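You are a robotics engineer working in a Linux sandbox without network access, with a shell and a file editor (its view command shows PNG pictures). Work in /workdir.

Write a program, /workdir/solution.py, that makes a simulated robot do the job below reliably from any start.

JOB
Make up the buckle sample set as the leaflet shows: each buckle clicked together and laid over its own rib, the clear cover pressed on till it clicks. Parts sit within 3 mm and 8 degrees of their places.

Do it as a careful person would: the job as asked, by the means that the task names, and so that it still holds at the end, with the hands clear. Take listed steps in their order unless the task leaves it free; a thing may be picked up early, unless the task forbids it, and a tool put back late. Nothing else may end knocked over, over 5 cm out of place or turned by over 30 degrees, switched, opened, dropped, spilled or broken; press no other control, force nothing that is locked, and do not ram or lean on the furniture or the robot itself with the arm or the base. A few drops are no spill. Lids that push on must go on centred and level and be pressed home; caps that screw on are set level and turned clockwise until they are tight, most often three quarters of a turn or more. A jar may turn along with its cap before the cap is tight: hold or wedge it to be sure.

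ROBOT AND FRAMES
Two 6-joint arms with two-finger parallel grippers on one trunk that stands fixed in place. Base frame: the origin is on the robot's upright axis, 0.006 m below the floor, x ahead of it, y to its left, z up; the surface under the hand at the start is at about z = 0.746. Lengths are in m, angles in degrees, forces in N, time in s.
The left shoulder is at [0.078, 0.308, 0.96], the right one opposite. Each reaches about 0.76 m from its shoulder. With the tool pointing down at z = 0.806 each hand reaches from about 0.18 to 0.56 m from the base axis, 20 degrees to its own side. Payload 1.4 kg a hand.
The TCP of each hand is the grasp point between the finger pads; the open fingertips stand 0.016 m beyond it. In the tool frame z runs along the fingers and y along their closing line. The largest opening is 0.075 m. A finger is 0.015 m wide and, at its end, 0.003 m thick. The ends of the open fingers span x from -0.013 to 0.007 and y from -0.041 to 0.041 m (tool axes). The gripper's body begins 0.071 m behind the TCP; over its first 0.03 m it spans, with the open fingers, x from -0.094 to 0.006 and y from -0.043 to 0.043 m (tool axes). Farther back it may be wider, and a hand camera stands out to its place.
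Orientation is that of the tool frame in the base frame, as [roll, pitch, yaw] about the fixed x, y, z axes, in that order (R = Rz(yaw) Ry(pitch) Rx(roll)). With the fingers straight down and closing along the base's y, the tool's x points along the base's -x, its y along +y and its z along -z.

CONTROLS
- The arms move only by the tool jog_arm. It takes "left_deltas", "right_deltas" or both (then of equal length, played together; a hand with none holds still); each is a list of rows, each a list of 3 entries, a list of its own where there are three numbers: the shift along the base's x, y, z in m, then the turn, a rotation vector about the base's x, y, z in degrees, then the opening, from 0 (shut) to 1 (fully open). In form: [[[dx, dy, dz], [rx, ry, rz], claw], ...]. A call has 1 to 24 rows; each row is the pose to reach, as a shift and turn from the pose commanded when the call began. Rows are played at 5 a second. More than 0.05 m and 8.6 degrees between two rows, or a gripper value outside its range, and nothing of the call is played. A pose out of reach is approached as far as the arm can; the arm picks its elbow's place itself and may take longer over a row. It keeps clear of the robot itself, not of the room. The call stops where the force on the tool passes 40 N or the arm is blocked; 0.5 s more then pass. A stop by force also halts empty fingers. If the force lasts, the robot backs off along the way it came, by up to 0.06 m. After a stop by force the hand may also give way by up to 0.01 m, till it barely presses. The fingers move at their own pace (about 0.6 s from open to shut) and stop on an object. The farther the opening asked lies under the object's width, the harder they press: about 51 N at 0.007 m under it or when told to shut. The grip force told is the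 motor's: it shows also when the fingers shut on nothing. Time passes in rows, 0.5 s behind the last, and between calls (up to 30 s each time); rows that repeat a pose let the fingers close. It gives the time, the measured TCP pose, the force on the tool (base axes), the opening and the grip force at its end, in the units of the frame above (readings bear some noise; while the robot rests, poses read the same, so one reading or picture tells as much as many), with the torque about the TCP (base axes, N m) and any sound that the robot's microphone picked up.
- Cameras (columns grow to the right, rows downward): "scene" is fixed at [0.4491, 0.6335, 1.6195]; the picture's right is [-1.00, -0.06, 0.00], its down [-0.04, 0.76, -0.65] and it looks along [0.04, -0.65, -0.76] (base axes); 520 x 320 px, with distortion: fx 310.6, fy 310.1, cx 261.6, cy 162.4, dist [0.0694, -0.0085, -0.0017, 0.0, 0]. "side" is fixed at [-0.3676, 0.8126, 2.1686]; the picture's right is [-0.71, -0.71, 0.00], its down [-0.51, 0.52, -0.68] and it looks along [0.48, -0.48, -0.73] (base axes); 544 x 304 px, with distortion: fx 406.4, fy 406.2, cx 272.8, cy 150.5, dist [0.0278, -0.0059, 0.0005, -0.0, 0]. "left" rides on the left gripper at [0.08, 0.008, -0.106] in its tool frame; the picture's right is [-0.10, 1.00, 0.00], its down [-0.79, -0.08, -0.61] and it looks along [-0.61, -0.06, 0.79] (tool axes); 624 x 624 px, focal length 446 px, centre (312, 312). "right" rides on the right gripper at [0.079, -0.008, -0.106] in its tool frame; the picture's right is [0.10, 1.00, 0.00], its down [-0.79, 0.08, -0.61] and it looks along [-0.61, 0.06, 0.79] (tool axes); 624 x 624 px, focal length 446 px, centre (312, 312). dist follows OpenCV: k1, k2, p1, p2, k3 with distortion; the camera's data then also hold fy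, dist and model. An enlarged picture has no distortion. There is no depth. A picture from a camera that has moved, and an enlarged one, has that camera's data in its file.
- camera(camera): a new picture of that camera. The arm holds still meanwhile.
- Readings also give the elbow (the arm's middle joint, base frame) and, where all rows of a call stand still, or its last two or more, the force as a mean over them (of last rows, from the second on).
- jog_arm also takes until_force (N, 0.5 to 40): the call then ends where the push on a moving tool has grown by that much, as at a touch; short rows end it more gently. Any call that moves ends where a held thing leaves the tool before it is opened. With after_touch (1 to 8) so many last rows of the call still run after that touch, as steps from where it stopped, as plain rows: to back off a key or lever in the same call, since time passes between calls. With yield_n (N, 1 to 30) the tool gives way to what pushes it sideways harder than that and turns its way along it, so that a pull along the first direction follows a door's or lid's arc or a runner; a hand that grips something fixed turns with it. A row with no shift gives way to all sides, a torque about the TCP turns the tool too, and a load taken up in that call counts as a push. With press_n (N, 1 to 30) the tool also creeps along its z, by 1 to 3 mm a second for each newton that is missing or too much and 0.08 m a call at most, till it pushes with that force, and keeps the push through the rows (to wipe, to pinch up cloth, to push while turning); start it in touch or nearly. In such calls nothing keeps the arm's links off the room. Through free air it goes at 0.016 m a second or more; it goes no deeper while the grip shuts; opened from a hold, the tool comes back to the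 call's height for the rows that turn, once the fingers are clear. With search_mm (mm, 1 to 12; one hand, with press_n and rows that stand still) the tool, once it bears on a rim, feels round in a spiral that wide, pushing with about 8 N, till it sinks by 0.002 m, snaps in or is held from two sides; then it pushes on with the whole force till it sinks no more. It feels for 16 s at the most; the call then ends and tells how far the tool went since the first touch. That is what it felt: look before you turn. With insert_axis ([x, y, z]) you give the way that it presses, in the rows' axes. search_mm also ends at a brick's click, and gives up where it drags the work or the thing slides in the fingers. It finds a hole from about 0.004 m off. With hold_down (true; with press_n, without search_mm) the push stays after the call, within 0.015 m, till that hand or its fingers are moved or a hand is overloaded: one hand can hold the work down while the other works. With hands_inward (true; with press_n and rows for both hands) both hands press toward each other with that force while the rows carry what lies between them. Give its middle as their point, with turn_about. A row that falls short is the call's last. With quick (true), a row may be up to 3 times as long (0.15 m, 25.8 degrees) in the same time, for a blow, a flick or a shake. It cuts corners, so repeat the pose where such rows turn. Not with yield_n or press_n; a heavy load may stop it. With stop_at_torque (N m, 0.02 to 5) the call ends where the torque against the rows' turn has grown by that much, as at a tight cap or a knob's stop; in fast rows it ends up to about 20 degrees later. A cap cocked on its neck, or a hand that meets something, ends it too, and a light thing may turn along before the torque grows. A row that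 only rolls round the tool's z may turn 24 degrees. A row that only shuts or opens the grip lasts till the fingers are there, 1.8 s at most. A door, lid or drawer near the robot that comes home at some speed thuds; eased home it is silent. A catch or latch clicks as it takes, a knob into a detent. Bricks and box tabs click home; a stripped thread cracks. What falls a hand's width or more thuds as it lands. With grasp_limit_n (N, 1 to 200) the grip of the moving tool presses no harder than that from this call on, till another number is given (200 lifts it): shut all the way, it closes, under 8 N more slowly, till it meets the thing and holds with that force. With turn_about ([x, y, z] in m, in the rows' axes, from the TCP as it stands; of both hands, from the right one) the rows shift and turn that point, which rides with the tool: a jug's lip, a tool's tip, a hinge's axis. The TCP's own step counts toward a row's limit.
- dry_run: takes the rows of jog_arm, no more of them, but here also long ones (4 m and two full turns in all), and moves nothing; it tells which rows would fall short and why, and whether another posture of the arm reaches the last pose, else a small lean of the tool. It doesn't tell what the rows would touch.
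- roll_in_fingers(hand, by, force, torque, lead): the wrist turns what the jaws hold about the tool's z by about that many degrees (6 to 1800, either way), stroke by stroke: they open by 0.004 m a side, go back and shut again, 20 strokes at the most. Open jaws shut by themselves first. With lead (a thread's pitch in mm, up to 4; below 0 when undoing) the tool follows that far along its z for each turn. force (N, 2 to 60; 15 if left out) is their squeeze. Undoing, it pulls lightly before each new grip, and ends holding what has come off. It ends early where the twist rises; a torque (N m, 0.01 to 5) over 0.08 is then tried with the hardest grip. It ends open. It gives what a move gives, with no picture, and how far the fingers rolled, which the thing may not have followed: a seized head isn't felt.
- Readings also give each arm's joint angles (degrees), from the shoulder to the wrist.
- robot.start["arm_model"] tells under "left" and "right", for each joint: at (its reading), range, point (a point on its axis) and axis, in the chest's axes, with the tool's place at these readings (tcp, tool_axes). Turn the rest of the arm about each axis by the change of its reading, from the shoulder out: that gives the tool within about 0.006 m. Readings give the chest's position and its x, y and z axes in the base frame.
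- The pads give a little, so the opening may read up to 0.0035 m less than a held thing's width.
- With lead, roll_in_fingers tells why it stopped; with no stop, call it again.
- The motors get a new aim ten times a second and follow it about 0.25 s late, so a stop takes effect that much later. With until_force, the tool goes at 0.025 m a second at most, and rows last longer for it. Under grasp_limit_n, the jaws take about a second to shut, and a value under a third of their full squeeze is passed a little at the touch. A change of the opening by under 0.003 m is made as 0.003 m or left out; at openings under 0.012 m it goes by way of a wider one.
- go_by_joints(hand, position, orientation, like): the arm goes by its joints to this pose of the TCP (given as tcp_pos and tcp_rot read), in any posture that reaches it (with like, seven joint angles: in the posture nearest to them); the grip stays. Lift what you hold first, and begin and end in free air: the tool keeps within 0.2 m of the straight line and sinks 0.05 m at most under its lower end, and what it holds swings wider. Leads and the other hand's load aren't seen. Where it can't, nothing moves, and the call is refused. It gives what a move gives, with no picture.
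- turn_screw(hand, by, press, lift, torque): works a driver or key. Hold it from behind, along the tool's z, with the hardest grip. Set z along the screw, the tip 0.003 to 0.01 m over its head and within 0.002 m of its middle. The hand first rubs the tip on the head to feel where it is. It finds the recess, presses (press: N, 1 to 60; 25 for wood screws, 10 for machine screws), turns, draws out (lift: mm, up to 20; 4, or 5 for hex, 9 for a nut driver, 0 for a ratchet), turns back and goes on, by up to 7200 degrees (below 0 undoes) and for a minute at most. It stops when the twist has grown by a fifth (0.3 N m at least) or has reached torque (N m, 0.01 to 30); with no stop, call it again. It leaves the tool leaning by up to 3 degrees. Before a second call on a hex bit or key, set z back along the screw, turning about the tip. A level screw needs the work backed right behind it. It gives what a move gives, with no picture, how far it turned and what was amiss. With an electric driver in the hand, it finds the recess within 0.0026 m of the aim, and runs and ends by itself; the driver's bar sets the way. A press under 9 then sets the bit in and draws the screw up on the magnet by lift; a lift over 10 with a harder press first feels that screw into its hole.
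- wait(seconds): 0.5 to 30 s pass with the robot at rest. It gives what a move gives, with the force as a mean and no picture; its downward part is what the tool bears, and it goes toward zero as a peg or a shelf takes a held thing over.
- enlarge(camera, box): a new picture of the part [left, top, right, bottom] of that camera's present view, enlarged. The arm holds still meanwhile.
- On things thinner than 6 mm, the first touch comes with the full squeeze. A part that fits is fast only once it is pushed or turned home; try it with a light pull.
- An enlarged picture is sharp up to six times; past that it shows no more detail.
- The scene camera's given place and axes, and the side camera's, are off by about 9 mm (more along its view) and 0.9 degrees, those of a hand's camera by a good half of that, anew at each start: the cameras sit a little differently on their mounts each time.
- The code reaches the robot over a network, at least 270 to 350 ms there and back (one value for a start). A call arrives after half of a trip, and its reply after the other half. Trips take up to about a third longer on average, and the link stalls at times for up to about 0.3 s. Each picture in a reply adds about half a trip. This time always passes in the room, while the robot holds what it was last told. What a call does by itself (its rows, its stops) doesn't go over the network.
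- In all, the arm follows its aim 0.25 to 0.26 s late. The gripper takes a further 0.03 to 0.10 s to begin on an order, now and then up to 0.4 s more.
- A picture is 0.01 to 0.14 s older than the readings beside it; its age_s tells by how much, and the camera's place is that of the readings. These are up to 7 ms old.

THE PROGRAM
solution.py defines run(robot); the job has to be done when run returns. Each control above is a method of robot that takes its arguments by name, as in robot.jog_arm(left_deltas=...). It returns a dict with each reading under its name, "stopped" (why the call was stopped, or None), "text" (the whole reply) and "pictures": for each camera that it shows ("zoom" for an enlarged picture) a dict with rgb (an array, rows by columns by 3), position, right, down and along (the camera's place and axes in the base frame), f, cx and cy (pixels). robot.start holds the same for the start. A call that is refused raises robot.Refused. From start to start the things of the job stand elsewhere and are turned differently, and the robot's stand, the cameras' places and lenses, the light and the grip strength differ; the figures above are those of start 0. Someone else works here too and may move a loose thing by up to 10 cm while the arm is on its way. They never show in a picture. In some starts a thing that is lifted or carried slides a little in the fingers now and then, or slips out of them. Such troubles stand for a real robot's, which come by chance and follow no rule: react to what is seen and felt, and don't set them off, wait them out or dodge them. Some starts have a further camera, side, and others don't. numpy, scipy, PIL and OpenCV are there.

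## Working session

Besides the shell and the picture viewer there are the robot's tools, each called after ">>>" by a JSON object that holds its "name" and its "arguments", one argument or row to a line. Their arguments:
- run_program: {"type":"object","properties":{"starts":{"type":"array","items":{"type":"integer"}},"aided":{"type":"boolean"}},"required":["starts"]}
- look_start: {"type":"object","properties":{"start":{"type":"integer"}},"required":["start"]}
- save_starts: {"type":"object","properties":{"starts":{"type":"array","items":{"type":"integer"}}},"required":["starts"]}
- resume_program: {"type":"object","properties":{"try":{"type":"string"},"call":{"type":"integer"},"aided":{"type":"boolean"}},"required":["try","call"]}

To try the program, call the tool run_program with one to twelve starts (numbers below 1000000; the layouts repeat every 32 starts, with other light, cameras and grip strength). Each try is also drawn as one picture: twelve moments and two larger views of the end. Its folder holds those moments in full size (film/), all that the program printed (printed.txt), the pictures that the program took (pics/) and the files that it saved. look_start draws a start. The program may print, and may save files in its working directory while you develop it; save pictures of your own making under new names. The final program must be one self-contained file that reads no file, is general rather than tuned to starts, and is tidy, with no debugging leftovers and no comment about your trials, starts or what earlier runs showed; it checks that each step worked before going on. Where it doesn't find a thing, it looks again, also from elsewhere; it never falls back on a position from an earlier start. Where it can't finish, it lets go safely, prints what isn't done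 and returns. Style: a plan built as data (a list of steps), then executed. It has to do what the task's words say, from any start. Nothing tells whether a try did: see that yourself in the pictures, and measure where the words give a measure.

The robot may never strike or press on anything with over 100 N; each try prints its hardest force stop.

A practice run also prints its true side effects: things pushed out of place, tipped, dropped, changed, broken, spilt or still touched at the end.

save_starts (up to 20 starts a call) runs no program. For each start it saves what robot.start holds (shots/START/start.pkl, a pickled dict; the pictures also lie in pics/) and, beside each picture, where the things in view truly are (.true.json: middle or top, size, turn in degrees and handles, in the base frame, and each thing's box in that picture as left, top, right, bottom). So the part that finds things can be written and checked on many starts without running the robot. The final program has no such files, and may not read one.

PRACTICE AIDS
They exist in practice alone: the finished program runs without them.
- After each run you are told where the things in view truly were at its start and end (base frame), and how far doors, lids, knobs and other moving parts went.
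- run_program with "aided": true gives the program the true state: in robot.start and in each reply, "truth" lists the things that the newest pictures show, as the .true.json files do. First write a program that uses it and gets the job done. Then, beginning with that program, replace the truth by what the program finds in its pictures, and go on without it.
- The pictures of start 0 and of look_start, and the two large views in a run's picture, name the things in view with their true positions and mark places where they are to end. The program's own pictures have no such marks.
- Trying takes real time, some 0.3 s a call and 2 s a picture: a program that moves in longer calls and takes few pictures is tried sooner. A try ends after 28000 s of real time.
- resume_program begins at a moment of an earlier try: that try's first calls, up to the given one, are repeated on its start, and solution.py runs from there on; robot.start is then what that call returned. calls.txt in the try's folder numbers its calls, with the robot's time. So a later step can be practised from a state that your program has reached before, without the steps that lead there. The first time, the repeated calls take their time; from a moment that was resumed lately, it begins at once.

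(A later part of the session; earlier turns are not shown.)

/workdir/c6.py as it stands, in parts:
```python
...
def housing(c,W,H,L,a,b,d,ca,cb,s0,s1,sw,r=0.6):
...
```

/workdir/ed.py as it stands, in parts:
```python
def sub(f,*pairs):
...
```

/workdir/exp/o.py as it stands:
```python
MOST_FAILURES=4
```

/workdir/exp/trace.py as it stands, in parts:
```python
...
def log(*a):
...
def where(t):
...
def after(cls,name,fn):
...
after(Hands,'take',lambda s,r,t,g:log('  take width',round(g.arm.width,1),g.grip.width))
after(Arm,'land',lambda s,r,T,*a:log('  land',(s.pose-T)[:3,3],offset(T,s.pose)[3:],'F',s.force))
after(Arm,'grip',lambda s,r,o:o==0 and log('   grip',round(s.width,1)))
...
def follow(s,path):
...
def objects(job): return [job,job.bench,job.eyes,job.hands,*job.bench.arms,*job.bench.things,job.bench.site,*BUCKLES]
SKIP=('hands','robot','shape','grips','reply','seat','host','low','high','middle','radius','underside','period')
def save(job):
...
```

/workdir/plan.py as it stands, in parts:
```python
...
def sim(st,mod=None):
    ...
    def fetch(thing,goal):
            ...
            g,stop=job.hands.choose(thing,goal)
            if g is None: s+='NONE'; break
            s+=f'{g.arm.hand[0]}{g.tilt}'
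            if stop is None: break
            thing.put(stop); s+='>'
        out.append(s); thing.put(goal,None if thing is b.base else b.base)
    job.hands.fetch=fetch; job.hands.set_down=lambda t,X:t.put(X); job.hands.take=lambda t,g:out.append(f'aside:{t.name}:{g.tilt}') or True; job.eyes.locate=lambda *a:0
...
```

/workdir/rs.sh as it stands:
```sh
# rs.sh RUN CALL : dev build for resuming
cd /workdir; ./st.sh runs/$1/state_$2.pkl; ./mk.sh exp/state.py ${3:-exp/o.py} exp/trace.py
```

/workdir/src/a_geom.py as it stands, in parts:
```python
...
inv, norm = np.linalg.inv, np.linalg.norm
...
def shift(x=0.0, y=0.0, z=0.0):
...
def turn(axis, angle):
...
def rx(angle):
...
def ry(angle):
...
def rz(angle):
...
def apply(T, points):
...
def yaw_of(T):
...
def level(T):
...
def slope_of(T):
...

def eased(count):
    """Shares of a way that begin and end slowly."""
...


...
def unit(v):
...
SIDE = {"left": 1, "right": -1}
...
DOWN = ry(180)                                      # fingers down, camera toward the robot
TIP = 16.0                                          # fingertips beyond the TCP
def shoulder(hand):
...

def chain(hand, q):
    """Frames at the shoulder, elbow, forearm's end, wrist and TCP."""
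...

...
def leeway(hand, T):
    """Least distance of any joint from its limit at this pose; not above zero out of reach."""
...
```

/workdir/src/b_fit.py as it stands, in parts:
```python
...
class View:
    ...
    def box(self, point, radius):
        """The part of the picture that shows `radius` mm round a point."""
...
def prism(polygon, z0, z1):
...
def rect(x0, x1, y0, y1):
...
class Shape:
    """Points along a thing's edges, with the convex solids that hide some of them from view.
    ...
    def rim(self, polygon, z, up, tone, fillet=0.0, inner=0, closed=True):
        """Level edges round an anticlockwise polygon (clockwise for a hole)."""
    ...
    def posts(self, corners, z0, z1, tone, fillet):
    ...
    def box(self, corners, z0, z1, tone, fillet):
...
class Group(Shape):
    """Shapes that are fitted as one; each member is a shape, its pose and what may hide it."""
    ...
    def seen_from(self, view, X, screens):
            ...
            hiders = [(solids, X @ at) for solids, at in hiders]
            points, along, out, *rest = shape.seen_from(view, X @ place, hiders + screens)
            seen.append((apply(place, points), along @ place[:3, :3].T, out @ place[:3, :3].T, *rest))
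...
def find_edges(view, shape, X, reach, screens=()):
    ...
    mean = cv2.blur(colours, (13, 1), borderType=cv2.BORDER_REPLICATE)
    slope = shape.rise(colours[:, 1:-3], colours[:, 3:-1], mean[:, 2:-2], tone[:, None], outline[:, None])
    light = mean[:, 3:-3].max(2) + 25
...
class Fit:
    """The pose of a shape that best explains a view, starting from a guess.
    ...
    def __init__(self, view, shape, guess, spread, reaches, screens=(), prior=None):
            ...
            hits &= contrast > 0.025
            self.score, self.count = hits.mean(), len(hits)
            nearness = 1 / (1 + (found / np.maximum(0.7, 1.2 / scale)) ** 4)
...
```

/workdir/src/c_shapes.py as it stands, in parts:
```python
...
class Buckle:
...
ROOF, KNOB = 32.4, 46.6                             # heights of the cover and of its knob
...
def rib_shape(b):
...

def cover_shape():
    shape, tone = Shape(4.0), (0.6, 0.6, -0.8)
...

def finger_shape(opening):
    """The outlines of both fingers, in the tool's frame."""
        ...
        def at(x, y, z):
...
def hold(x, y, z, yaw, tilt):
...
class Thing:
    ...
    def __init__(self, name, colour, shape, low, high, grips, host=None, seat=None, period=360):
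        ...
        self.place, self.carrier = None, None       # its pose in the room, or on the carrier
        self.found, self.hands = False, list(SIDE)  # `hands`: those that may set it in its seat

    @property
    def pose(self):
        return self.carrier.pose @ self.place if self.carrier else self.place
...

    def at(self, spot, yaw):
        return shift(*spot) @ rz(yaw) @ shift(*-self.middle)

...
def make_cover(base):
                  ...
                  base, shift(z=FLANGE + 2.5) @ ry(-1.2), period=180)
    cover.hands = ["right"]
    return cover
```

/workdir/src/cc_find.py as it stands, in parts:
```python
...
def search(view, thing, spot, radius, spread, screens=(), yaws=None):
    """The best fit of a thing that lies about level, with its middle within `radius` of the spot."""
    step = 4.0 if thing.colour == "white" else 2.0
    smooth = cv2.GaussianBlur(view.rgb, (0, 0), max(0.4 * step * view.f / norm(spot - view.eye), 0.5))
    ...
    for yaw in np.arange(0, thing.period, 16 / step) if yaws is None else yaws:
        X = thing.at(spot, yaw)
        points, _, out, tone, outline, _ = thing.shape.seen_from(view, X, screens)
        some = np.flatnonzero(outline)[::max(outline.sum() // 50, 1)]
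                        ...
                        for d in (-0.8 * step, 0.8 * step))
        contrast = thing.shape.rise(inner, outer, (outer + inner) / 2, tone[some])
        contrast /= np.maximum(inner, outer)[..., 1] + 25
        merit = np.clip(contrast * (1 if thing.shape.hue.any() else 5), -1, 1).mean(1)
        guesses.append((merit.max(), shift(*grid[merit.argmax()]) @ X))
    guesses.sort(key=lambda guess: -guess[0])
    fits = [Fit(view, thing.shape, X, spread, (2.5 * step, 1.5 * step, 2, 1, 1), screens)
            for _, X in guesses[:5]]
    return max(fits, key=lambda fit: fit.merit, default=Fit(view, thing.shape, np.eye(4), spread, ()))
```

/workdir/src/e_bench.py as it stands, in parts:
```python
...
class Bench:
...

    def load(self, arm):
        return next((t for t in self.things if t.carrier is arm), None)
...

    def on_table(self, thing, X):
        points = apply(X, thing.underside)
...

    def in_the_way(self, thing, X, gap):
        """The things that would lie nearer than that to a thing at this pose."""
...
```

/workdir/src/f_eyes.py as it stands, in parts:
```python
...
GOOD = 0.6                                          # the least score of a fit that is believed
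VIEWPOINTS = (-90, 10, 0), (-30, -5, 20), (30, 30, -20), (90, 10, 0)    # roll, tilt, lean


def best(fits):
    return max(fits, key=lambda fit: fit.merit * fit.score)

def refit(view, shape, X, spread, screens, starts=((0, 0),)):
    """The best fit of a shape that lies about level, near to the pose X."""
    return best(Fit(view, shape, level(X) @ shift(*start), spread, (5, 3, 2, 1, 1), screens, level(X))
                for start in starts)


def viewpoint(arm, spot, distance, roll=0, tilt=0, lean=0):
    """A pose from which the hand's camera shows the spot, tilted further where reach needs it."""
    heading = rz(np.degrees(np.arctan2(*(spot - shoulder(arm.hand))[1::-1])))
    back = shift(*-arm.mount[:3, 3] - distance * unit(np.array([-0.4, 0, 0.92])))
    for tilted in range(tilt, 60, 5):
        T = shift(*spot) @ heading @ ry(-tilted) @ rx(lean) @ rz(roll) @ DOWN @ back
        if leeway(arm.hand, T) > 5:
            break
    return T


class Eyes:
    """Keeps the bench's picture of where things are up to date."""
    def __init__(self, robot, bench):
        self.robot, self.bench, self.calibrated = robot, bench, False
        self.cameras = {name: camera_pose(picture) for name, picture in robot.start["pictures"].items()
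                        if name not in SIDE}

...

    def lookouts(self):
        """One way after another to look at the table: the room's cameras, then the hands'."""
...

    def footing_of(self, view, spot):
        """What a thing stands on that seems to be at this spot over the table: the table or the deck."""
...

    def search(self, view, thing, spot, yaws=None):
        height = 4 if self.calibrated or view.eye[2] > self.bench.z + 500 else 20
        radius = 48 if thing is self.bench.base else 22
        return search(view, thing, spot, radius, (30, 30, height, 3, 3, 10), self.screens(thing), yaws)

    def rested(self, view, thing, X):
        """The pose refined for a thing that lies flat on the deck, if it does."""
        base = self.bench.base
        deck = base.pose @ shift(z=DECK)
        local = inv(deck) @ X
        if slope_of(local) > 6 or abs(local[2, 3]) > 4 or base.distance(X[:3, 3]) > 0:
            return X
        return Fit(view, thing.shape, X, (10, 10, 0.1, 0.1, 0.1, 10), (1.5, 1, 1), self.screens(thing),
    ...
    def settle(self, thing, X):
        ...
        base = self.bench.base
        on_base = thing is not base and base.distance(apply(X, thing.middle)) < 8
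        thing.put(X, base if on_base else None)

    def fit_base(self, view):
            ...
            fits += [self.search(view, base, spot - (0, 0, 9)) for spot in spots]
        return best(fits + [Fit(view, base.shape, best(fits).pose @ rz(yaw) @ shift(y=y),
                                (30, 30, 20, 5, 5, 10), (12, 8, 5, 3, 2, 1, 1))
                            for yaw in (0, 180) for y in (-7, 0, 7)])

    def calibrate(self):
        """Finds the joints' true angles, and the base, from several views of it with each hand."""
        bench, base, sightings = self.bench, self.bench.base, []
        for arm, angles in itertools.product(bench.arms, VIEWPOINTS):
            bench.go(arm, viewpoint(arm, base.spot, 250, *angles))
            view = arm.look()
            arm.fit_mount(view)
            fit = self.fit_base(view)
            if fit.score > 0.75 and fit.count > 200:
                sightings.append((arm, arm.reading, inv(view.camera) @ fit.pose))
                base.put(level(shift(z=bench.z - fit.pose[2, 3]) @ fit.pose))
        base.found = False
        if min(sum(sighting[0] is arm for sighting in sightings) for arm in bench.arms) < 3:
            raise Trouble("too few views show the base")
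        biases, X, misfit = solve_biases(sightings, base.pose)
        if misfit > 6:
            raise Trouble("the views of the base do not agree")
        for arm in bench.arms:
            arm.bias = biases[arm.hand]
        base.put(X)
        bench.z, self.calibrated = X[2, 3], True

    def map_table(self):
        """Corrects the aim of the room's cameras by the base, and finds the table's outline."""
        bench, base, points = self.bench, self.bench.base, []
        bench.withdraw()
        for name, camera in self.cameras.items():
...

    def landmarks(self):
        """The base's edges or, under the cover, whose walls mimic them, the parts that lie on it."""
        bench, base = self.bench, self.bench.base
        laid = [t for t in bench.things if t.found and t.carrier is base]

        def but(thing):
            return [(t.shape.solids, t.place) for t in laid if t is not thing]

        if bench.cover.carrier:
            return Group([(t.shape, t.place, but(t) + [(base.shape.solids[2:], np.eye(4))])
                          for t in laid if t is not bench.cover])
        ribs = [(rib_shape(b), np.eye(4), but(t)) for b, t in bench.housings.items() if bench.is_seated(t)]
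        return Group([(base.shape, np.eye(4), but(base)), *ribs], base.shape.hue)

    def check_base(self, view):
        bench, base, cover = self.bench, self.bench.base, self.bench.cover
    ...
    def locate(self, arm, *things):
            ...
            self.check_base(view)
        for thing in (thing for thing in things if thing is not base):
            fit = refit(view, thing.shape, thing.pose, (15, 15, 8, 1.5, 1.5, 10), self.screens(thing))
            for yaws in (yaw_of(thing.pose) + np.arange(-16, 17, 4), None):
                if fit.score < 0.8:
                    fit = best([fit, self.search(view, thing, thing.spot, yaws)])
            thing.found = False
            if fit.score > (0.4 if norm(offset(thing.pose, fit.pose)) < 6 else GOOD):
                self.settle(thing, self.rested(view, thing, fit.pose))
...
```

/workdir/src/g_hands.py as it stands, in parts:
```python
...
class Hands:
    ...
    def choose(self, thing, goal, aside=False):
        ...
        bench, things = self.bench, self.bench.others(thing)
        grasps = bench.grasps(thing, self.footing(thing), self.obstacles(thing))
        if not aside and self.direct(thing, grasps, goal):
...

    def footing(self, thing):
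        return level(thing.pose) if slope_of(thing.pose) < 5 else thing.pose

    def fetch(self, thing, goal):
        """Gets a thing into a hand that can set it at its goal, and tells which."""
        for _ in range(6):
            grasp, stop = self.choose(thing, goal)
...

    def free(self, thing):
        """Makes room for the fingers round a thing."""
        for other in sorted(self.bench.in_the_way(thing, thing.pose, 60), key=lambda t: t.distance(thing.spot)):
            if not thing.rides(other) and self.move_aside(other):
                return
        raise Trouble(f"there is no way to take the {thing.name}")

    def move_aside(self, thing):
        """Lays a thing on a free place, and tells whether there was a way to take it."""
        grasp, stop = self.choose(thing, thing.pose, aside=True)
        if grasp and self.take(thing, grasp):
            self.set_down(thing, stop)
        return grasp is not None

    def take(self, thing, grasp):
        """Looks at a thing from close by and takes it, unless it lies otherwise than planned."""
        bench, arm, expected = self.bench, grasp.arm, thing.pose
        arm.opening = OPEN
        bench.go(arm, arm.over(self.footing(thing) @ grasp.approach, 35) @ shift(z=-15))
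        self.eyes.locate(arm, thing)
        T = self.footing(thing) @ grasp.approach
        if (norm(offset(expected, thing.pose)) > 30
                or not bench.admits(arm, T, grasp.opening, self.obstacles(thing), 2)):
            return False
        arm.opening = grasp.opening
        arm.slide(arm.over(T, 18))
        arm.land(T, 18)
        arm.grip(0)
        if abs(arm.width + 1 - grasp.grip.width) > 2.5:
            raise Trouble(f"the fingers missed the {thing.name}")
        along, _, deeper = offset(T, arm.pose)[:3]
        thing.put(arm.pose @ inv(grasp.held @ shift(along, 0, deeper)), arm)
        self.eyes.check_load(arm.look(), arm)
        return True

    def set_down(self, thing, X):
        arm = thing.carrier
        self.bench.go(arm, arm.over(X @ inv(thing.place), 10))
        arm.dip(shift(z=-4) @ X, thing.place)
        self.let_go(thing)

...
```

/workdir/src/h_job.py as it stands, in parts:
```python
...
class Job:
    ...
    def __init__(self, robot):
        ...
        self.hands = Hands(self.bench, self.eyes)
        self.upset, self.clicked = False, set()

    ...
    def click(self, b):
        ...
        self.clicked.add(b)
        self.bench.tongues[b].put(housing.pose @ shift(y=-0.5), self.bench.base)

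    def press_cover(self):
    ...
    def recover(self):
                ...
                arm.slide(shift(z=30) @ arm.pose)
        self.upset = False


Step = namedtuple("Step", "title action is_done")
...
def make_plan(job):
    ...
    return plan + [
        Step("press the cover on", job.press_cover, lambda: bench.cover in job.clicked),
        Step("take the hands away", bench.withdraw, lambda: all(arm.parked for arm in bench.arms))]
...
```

```bash
cd /workdir && python3 - <<'E'
from ed import sub
sub('src/a_geom.py','''def eased(count):''','''def footing(T):
    """The pose made level, unless it clearly slopes."""
    return level(T) if slope_of(T) < 5 else T


def eased(count):''','''def chain(hand, q):''','''def heading(hand, spot):
    """The level pose at a spot whose x points away from the shoulder."""
    return shift(*spot) @ rz(np.degrees(np.arctan2(*(spot - shoulder(hand))[1::-1])))


def chain(hand, q):''')
sub('src/b_fit.py','self.score, self.count = hits.mean(), len(hits)','self.score, self.count = hits.sum() / max(len(hits), 70), len(hits)')
sub('src/c_shapes.py',('def cover_shape','def finger_shape'),'''def knob_shape():
    shape, knob = Shape(1.0), rect(-23.8, 23.8, -6.75, 6.75)
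    shape.box(knob, ROOF - 1.35, KNOB, (0.7, 0.5, -0.4), 1.35)
    shape.solids = [prism(knob, ROOF - 1.35, KNOB)]
    return shape


def cover_shape():
    shape, walls, tone = knob_shape(), rect(-99.5, 99.5, -51.25, 51.25), (0.6, 0.6, -0.8)
    shape.spacing = 4.0
    shape.rim(walls, ROOF, 1, tone, 4.3)
    shape.rim(walls, 0, -1, tone, 0.3)
    shape.posts(walls, 0, ROOF, tone, 4.0)
    return shape


''','''        self.found, self.hands = False, list(SIDE)  # `hands`: those that may set it in its seat
''','''        self.found, self.hands = False, list(SIDE)  # `hands`: those that may set it in its seat
        leans = [shift(z=7) @ turn(axis, angle) for axis in (0, 1) for angle in (-22, 22)]
        self.fallen = [(shape, stance) for stance in [shift(z=12), *leans]]     # propped on other things
''','''    def at(self, spot, yaw):
        return shift(*spot) @ rz(yaw) @ shift(*-self.middle)''','''    def at(self, spot, yaw, stance=np.eye(4)):
        return shift(*spot) @ rz(yaw) @ stance @ shift(*-self.middle)''',
'''    cover.hands = ["right"]
''','''    cover.hands, cover.fallen = ["right"], [(knob_shape(), shift(z=8))]
''')
sub('src/cc_find.py',('def search(','    step = 4.0'),'''def search(view, thing, spot, radius, spread, screens, yaws=None, guise=None):
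    """The best fit of a thing with its middle within `radius` of the spot.

    It is taken to lie level, unless `guise` gives another shape and stance to look for.
    """
    shape, stance = guise or (thing.shape, np.eye(4))
''','X = thing.at(spot, yaw)','X = thing.at(spot, yaw, stance)','= thing.shape.seen_from','= shape.seen_from','= thing.shape.rise','= shape.rise',
'if thing.shape.hue.any()','if shape.hue.any()','[Fit(view, thing.shape, X,','[Fit(view, shape, X,','Fit(view, thing.shape, np.eye(4), spread, ())','Fit(view, shape, np.eye(4), spread, ())')
sub('src/f_eyes.py',('VIEWPOINTS =','def best'),'''VIEWPOINTS = [(-90, 10, 0), (-30, -5, 20), (30, 30, -20), (90, 10, 0),  # roll, tilt, lean
              (60, 0, 10), (0, 20, -10), (-60, 20, -15)]


''',('def refit','class Eyes'),'''def refit(view, shape, X, spread, screens, starts=((0, 0),)):
    """The best fit of a shape that lies near to the pose X."""
    return best(Fit(view, shape, X @ shift(*start), spread, (5, 3, 2, 1, 1), screens, X) for start in starts)


def viewpoint(arm, spot, distance, roll=0, tilt=0, lean=0):
    """A pose from which the hand's camera shows the spot, tilted further where reach needs it."""
    back = shift(*-arm.mount[:3, 3] - distance * unit(np.array([-0.4, 0, 0.92])))
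    for tilted in range(tilt, 60, 5):
        T = heading(arm.hand, spot) @ ry(-tilted) @ rx(lean) @ rz(roll) @ DOWN @ back
        if leeway(arm.hand, T) > 5:
            break
    return T


''',('    def lookouts','    def footing_of'),'''    def lookouts(self, lost):
        """One way after another to look at the table: the room's cameras, then the hands'."""
        bench = self.bench
        bench.withdraw()
        for name in sorted(self.cameras):
            yield partial(self.room_view, name)
        places = [(bench.nearest_arm(t.spot), t.spot, 260, roll) for t in lost for roll in (-50, 50)]
        for reach, way, arm in itertools.product((480, 620, 340), (0, -35, 25), bench.arms):
            places.append((arm, shoulder(arm.hand) + reach * rz(way * SIDE[arm.hand])[:3, 0], 340, 0))
        for arm, spot, distance, roll in places:
            T = viewpoint(arm, np.r_[spot[:2], bench.z], distance, roll)
            if bench.admits(arm, T, OPEN, []):
                arm.opening = OPEN
                bench.go(arm, T)
                yield arm.look

    def survey(self, things):
        """Looks round till all these things are found."""
        for look in self.lookouts([t for t in things if not t.found and t.place is not None]):
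            self.spot(look, look(), things)
            if all(thing.found for thing in things):
                return
        raise Trouble("not to be seen: " + ", ".join(t.name for t in things if not t.found))

    def spot(self, look, view, things):
        """Tries the shapes of missing things wherever a view shows their colour."""
        bench = self.bench
        charts = {height: Chart(view, bench.z + height) for height in (9, KNOB - 5)}
        for colour in dict.fromkeys(t.colour for t in things):
            for spot in charts[KNOB - 5 if colour == "blue" else 9].spots(colour, 6):
                missing = [t for t in things if t.colour == colour and not t.found]
                if not missing or bench.beyond_edge(spot) > 60:
                    continue
                spot = self.footing_of(view, spot)
                zoom = look(spot, missing[0].radius + 50)
                fits = {t: self.search(zoom, t, spot) for t in bench.things if t.colour == colour}
                spots = {t: apply(fit.pose, t.middle) for t, fit in fits.items()}
                for thing in missing:
                    rivals = [fits[t].score for t in fits if norm(spots[t] - spots[thing]) < 20]
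                    if fits[thing].score >= max(GOOD, *rivals):
                        self.settle(thing, fits[thing].pose)

''',('    def search(self','    def rested'),'''    def search(self, view, thing, spot, yaws=None):
        """The best fit near a spot; where a thing was lost, it may also lie propped on others."""
        base = self.bench.base
        near = partial(search, view, thing, spot, screens=self.screens(thing), yaws=yaws)
        height = 4 if self.calibrated or view.eye[2] > self.bench.z + 500 else 20
        fit = near(48 if thing is base else 22, (30, 30, height, 3, 3, 10))
        lost = thing is not base and thing.place is not None and not thing.found
        if lost and fit.score < 0.85 and norm(spot - thing.spot) < 150:
            fit = best([fit] + [near(30, (30, 30, 10, 12, 12, 10), guise=guise) for guise in thing.fallen])
        return fit

''',('    def calibrate','    def map_table'),'''    def calibrate(self):
        """Finds the joints' true angles, and the base, from four views of it with each hand."""
        bench, base, sightings, counts = self.bench, self.bench.base, [], Counter()
        base.found, self.stand_off = False, self.stand_off + 10
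        for arm, angles in itertools.product(bench.arms, VIEWPOINTS):
            T = viewpoint(arm, base.spot, self.stand_off, *angles)
            if counts[arm] == 4 or not bench.admits(arm, T, OPEN, []):
                continue
            bench.go(arm, T)
            view = arm.look()
            arm.fit_mount(view)
            fit = self.fit_base(view)
            if fit.score > 0.8 and fit.count > 200:
                sightings.append((arm, arm.reading, inv(view.camera) @ fit.pose))
                counts[arm] += 1
                biases, base.place, misfit = solve_biases(sightings, fit.pose)
                if misfit > 6:
                    raise Trouble("the views of the base do not agree")
                bench.z = base.spot[2]
                for each in bench.arms:
                    each.bias = biases[each.hand]
        if min(counts[arm] for arm in bench.arms) < 3:
            raise Trouble("too few views show the base")
        base.found = self.calibrated = True

''','''                            for yaw in (0, 180) for y in (-7, 0, 7)])''','''                            for yaw, x, y in itertools.product((0, 180), (-18, 0, 18), (-7, 0, 7))])''',
'best(fits).pose @ rz(yaw) @ shift(y=y),','best(fits).pose @ rz(yaw) @ shift(x, y),',
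'''        self.robot, self.bench, self.calibrated = robot, bench, False
''','''        self.robot, self.bench, self.calibrated = robot, bench, False
        self.stand_off = 240                        # grows, so that no calibration repeats another
''',('    def landmarks','    def check_base'),'''    def landmarks(self):
        """The base's edges or, under the cover, whose walls mimic them, the parts that lie on it."""
        bench, base = self.bench, self.bench.base
        laid = {t: inv(base.pose) @ t.pose for t in bench.parts if t.found and t.rides(base)}

        def but(thing):
            return [(t.shape.solids, X) for t, X in laid.items() if t is not thing]

        if bench.cover.carrier and len(laid) > 3:
            ribs = base.shape.solids[2:], np.eye(4)
            return Group([(t.shape, X, [ribs, *but(t)]) for t, X in laid.items()])
        ribs = [(rib_shape(b), np.eye(4), but(t)) for b, t in bench.housings.items() if bench.is_seated(t)]
        return Group([(base.shape, np.eye(4), but(base)), *ribs], base.shape.hue)

''',('        for thing in (thing for thing in things if thing is not base):','            if fit.score > (0.4'),'''        for thing in (thing for thing in things if thing is not base):
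            thing.found = False
            fit = refit(view, thing.shape, footing(thing.pose), (15, 15, 8, 1.5, 1.5, 10), self.screens(thing))
            for yaws in (yaw_of(thing.pose) + np.arange(-16, 17, 4), None):
                if fit.score < 0.8:
                    fit = best([fit, self.search(view, thing, thing.spot, yaws)])
''','''        on_base = thing is not base and base.distance(apply(X, thing.middle)) < 8
''','''        on_base = thing is not base and base.distance(apply(X, thing.underside)).min() < -4
''')
sub('src/e_bench.py',('    def on_table','    def in_the_way'),'''    def beyond_edge(self, points):
        return np.max(points[..., :2] @ self.edges[:, :2].T + self.edges[:, 2], initial=-np.inf)

    def on_table(self, thing, X):
        return self.beyond_edge(apply(X, thing.underside)) < -20

''','''    def load(self, arm):''','''    def nearest_arm(self, spot):
        return min(self.arms, key=lambda arm: norm(spot - shoulder(arm.hand)))

    def load(self, arm):''')
sub('src/g_hands.py',('    def footing(self','    def fetch'),'',
'bench.grasps(thing, self.footing(thing),','bench.grasps(thing, footing(thing.pose),',
'arm.over(self.footing(thing) @','arm.over(footing(thing.pose) @','T = self.footing(thing) @','T = footing(thing.pose) @',
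'''        for _ in range(6):''','''        for _ in range(8):''',
('    def free(self','    def move_aside'),'''    def free(self, thing):
        """Drags a thing nearer or, failing that, makes room for the hand round it."""
        if not thing.carrier and self.drag(thing):
            return
        for other in sorted(self.bench.in_the_way(thing, thing.pose, 150), key=lambda t: t.distance(thing.spot)):
            if not thing.rides(other) and self.move_aside(other):
                return
        raise Trouble(f"there is no way to take the {thing.name}")

    def strokes(self, arm, thing):
        """Poses with the shut fingers' tips on top of a thing, each with a free way toward the robot."""
        bench, others = self.bench, self.bench.others(thing)
        top = heading(arm.hand, apply(thing.pose, (*thing.grips[0][:2], thing.high[2] + 2)))
        for length, tilt, roll, veer in itertools.product((120, 60), range(30, 66, 5), (-95, 95),
                                                          (0, -25, 25, -50, 50)):
            T = top @ ry(-tilt) @ rz(roll) @ DOWN @ shift(1, 0, -TIP)
            ways = [shift(*-far * (top @ rz(veer))[:3, 0]) for far in range(0, length + 1, 20)]
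            if (all(bench.admits(arm, way @ T, 0, others, 6) for way in ways)
                    and not any(bench.in_the_way(thing, way @ thing.pose, 12) for way in ways[1:])
                    and bench.on_table(thing, ways[-1] @ thing.pose)):
                yield T, ways[-1]

    def drag(self, thing):
        """Draws a thing over the table with the fingertips, and tells whether there was a way to."""
        arm, expected = self.bench.nearest_arm(thing.spot), thing.spot
        T, way = next(self.strokes(arm, thing), (None, None))
        if T is None:
            return False
        arm.opening = 0
        self.bench.go(arm, arm.over(T, 45) @ shift(z=-30))
        self.eyes.locate(arm, thing)
        if norm(thing.spot - expected) < 25:
            T = shift(*thing.spot - expected) @ T
            arm.slide(arm.over(T, 15))
            arm.land(T, 15, touch=True)
            pressed = arm.over(arm.pose, -14)
            arm.follow(arm.line(arm.pose, pressed, 5) + arm.line(pressed, way @ pressed, 8))
            arm.slide(arm.over(way @ T, 45))
            thing.put(way @ thing.pose)
            arm.slide(arm.pose @ shift(z=-30))
            self.eyes.locate(arm, thing)
        return True

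''')
sub('src/h_job.py','''self.bench.tongues[b].put(housing.pose @ shift(y=-0.5), self.bench.base)
''','''self.bench.tongues[b].put(housing.pose @ shift(y=-0.5), housing)

    def inspect(self):
        """Sees how the buckles lie on their ribs, from where the cover will be set on."""
        bench, cover = self.bench, self.bench.cover
        if cover.carrier:
            self.hands.move_aside(cover)
            return
        arm = bench.arms[1]
        arm.opening = OPEN
        bench.go(arm, arm.over(level(bench.base.pose) @ hold(0, 20, KNOB, 90, 0), 40))
        self.eyes.locate(arm, *bench.housings.values())
        self.inspected = all(map(bench.is_seated, bench.housings.values()))
''','self.upset, self.clicked = False, set()','self.upset, self.inspected, self.clicked = False, False, set()',
'''        self.upset = False

''','''        self.upset, self.inspected = False, bench.cover in self.clicked

''','''        Step("press the cover on"''','''        Step("check the buckles", job.inspect, lambda: job.inspected),
        Step("press the cover on"''')
E
grep -n "self.footing\|tried" src/*.py; python3 -c "import dev"
```

```text
src/f_eyes.py:79:                spot = self.footing_of(view, spot)
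```

```bash
cd /workdir && python3 - <<'E'
from ed import sub
sub('src/f_eyes.py','''                if not missing or bench.beyond_edge(spot) > 60:
                    continue''','''                if not missing:
                    break''')
sub('src/e_bench.py',('    def beyond_edge','    def in_the_way'),'''    def on_table(self, thing, X):
        points = apply(X, thing.underside)
        return (points[:, :2] @ self.edges[:, :2].T + self.edges[:, 2] < -20).all()

''')
sub('src/h_job.py','self.upset, self.inspected = False, bench.cover in self.clicked','self.upset = self.inspected = False',
'lambda: job.inspected)','lambda: job.inspected or bench.cover in job.clicked)')
sub('exp/trace.py',"'underside','period')","'underside','period','fallen')",
"after(Arm,'land'","after(Hands,'drag',lambda s,r,t:log('  drag',r,where(t)))\nafter(Job,'inspect',lambda s,r:log('  inspect',*map(where,s.bench.housings.values())))\nafter(Arm,'land'")
sub('plan.py',"            if g is None: s+='NONE'; break\n","""            if g is None:
                T,way=next(job.hands.strokes(b.nearest_arm(thing.spot),thing),(None,None))
                if T is None: s+='NONE'; break
                s+=f'DRAG{180-slope_of(T):.0f}/{norm(way[:3,3]):.0f},'; thing.put(way@thing.pose); continue
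""")
E
(python3 plan.py 6 26 & python3 plan.py 12 25; wait); ./mk.sh exp/o.py exp/trace.py
```

```text
12 aside:red housing:0 r0 [ 365.    0. -130.] l0 l0 l28>l8 r0 r0 r0 l50>r0 llllll 3
6 aside:red housing:0 r0 [ 365.    0. -135.] l0 l4 l44>l8 r0 r0 DRAG35/120,r16 l46>r0 llllll 3
25 l0 [ 365.    0. -130.] l48>l8 l12 l50>l8 r0 r0 r0 r38>r0 llllll 3
26 l0 [ 365.   10. -130.] l0 l2>l0 l0>l0 r22>r0 DRAG45/120,r50>r12 DRAG60/120,r42>r0 l38>l4>l4>l4> llllll 5
```

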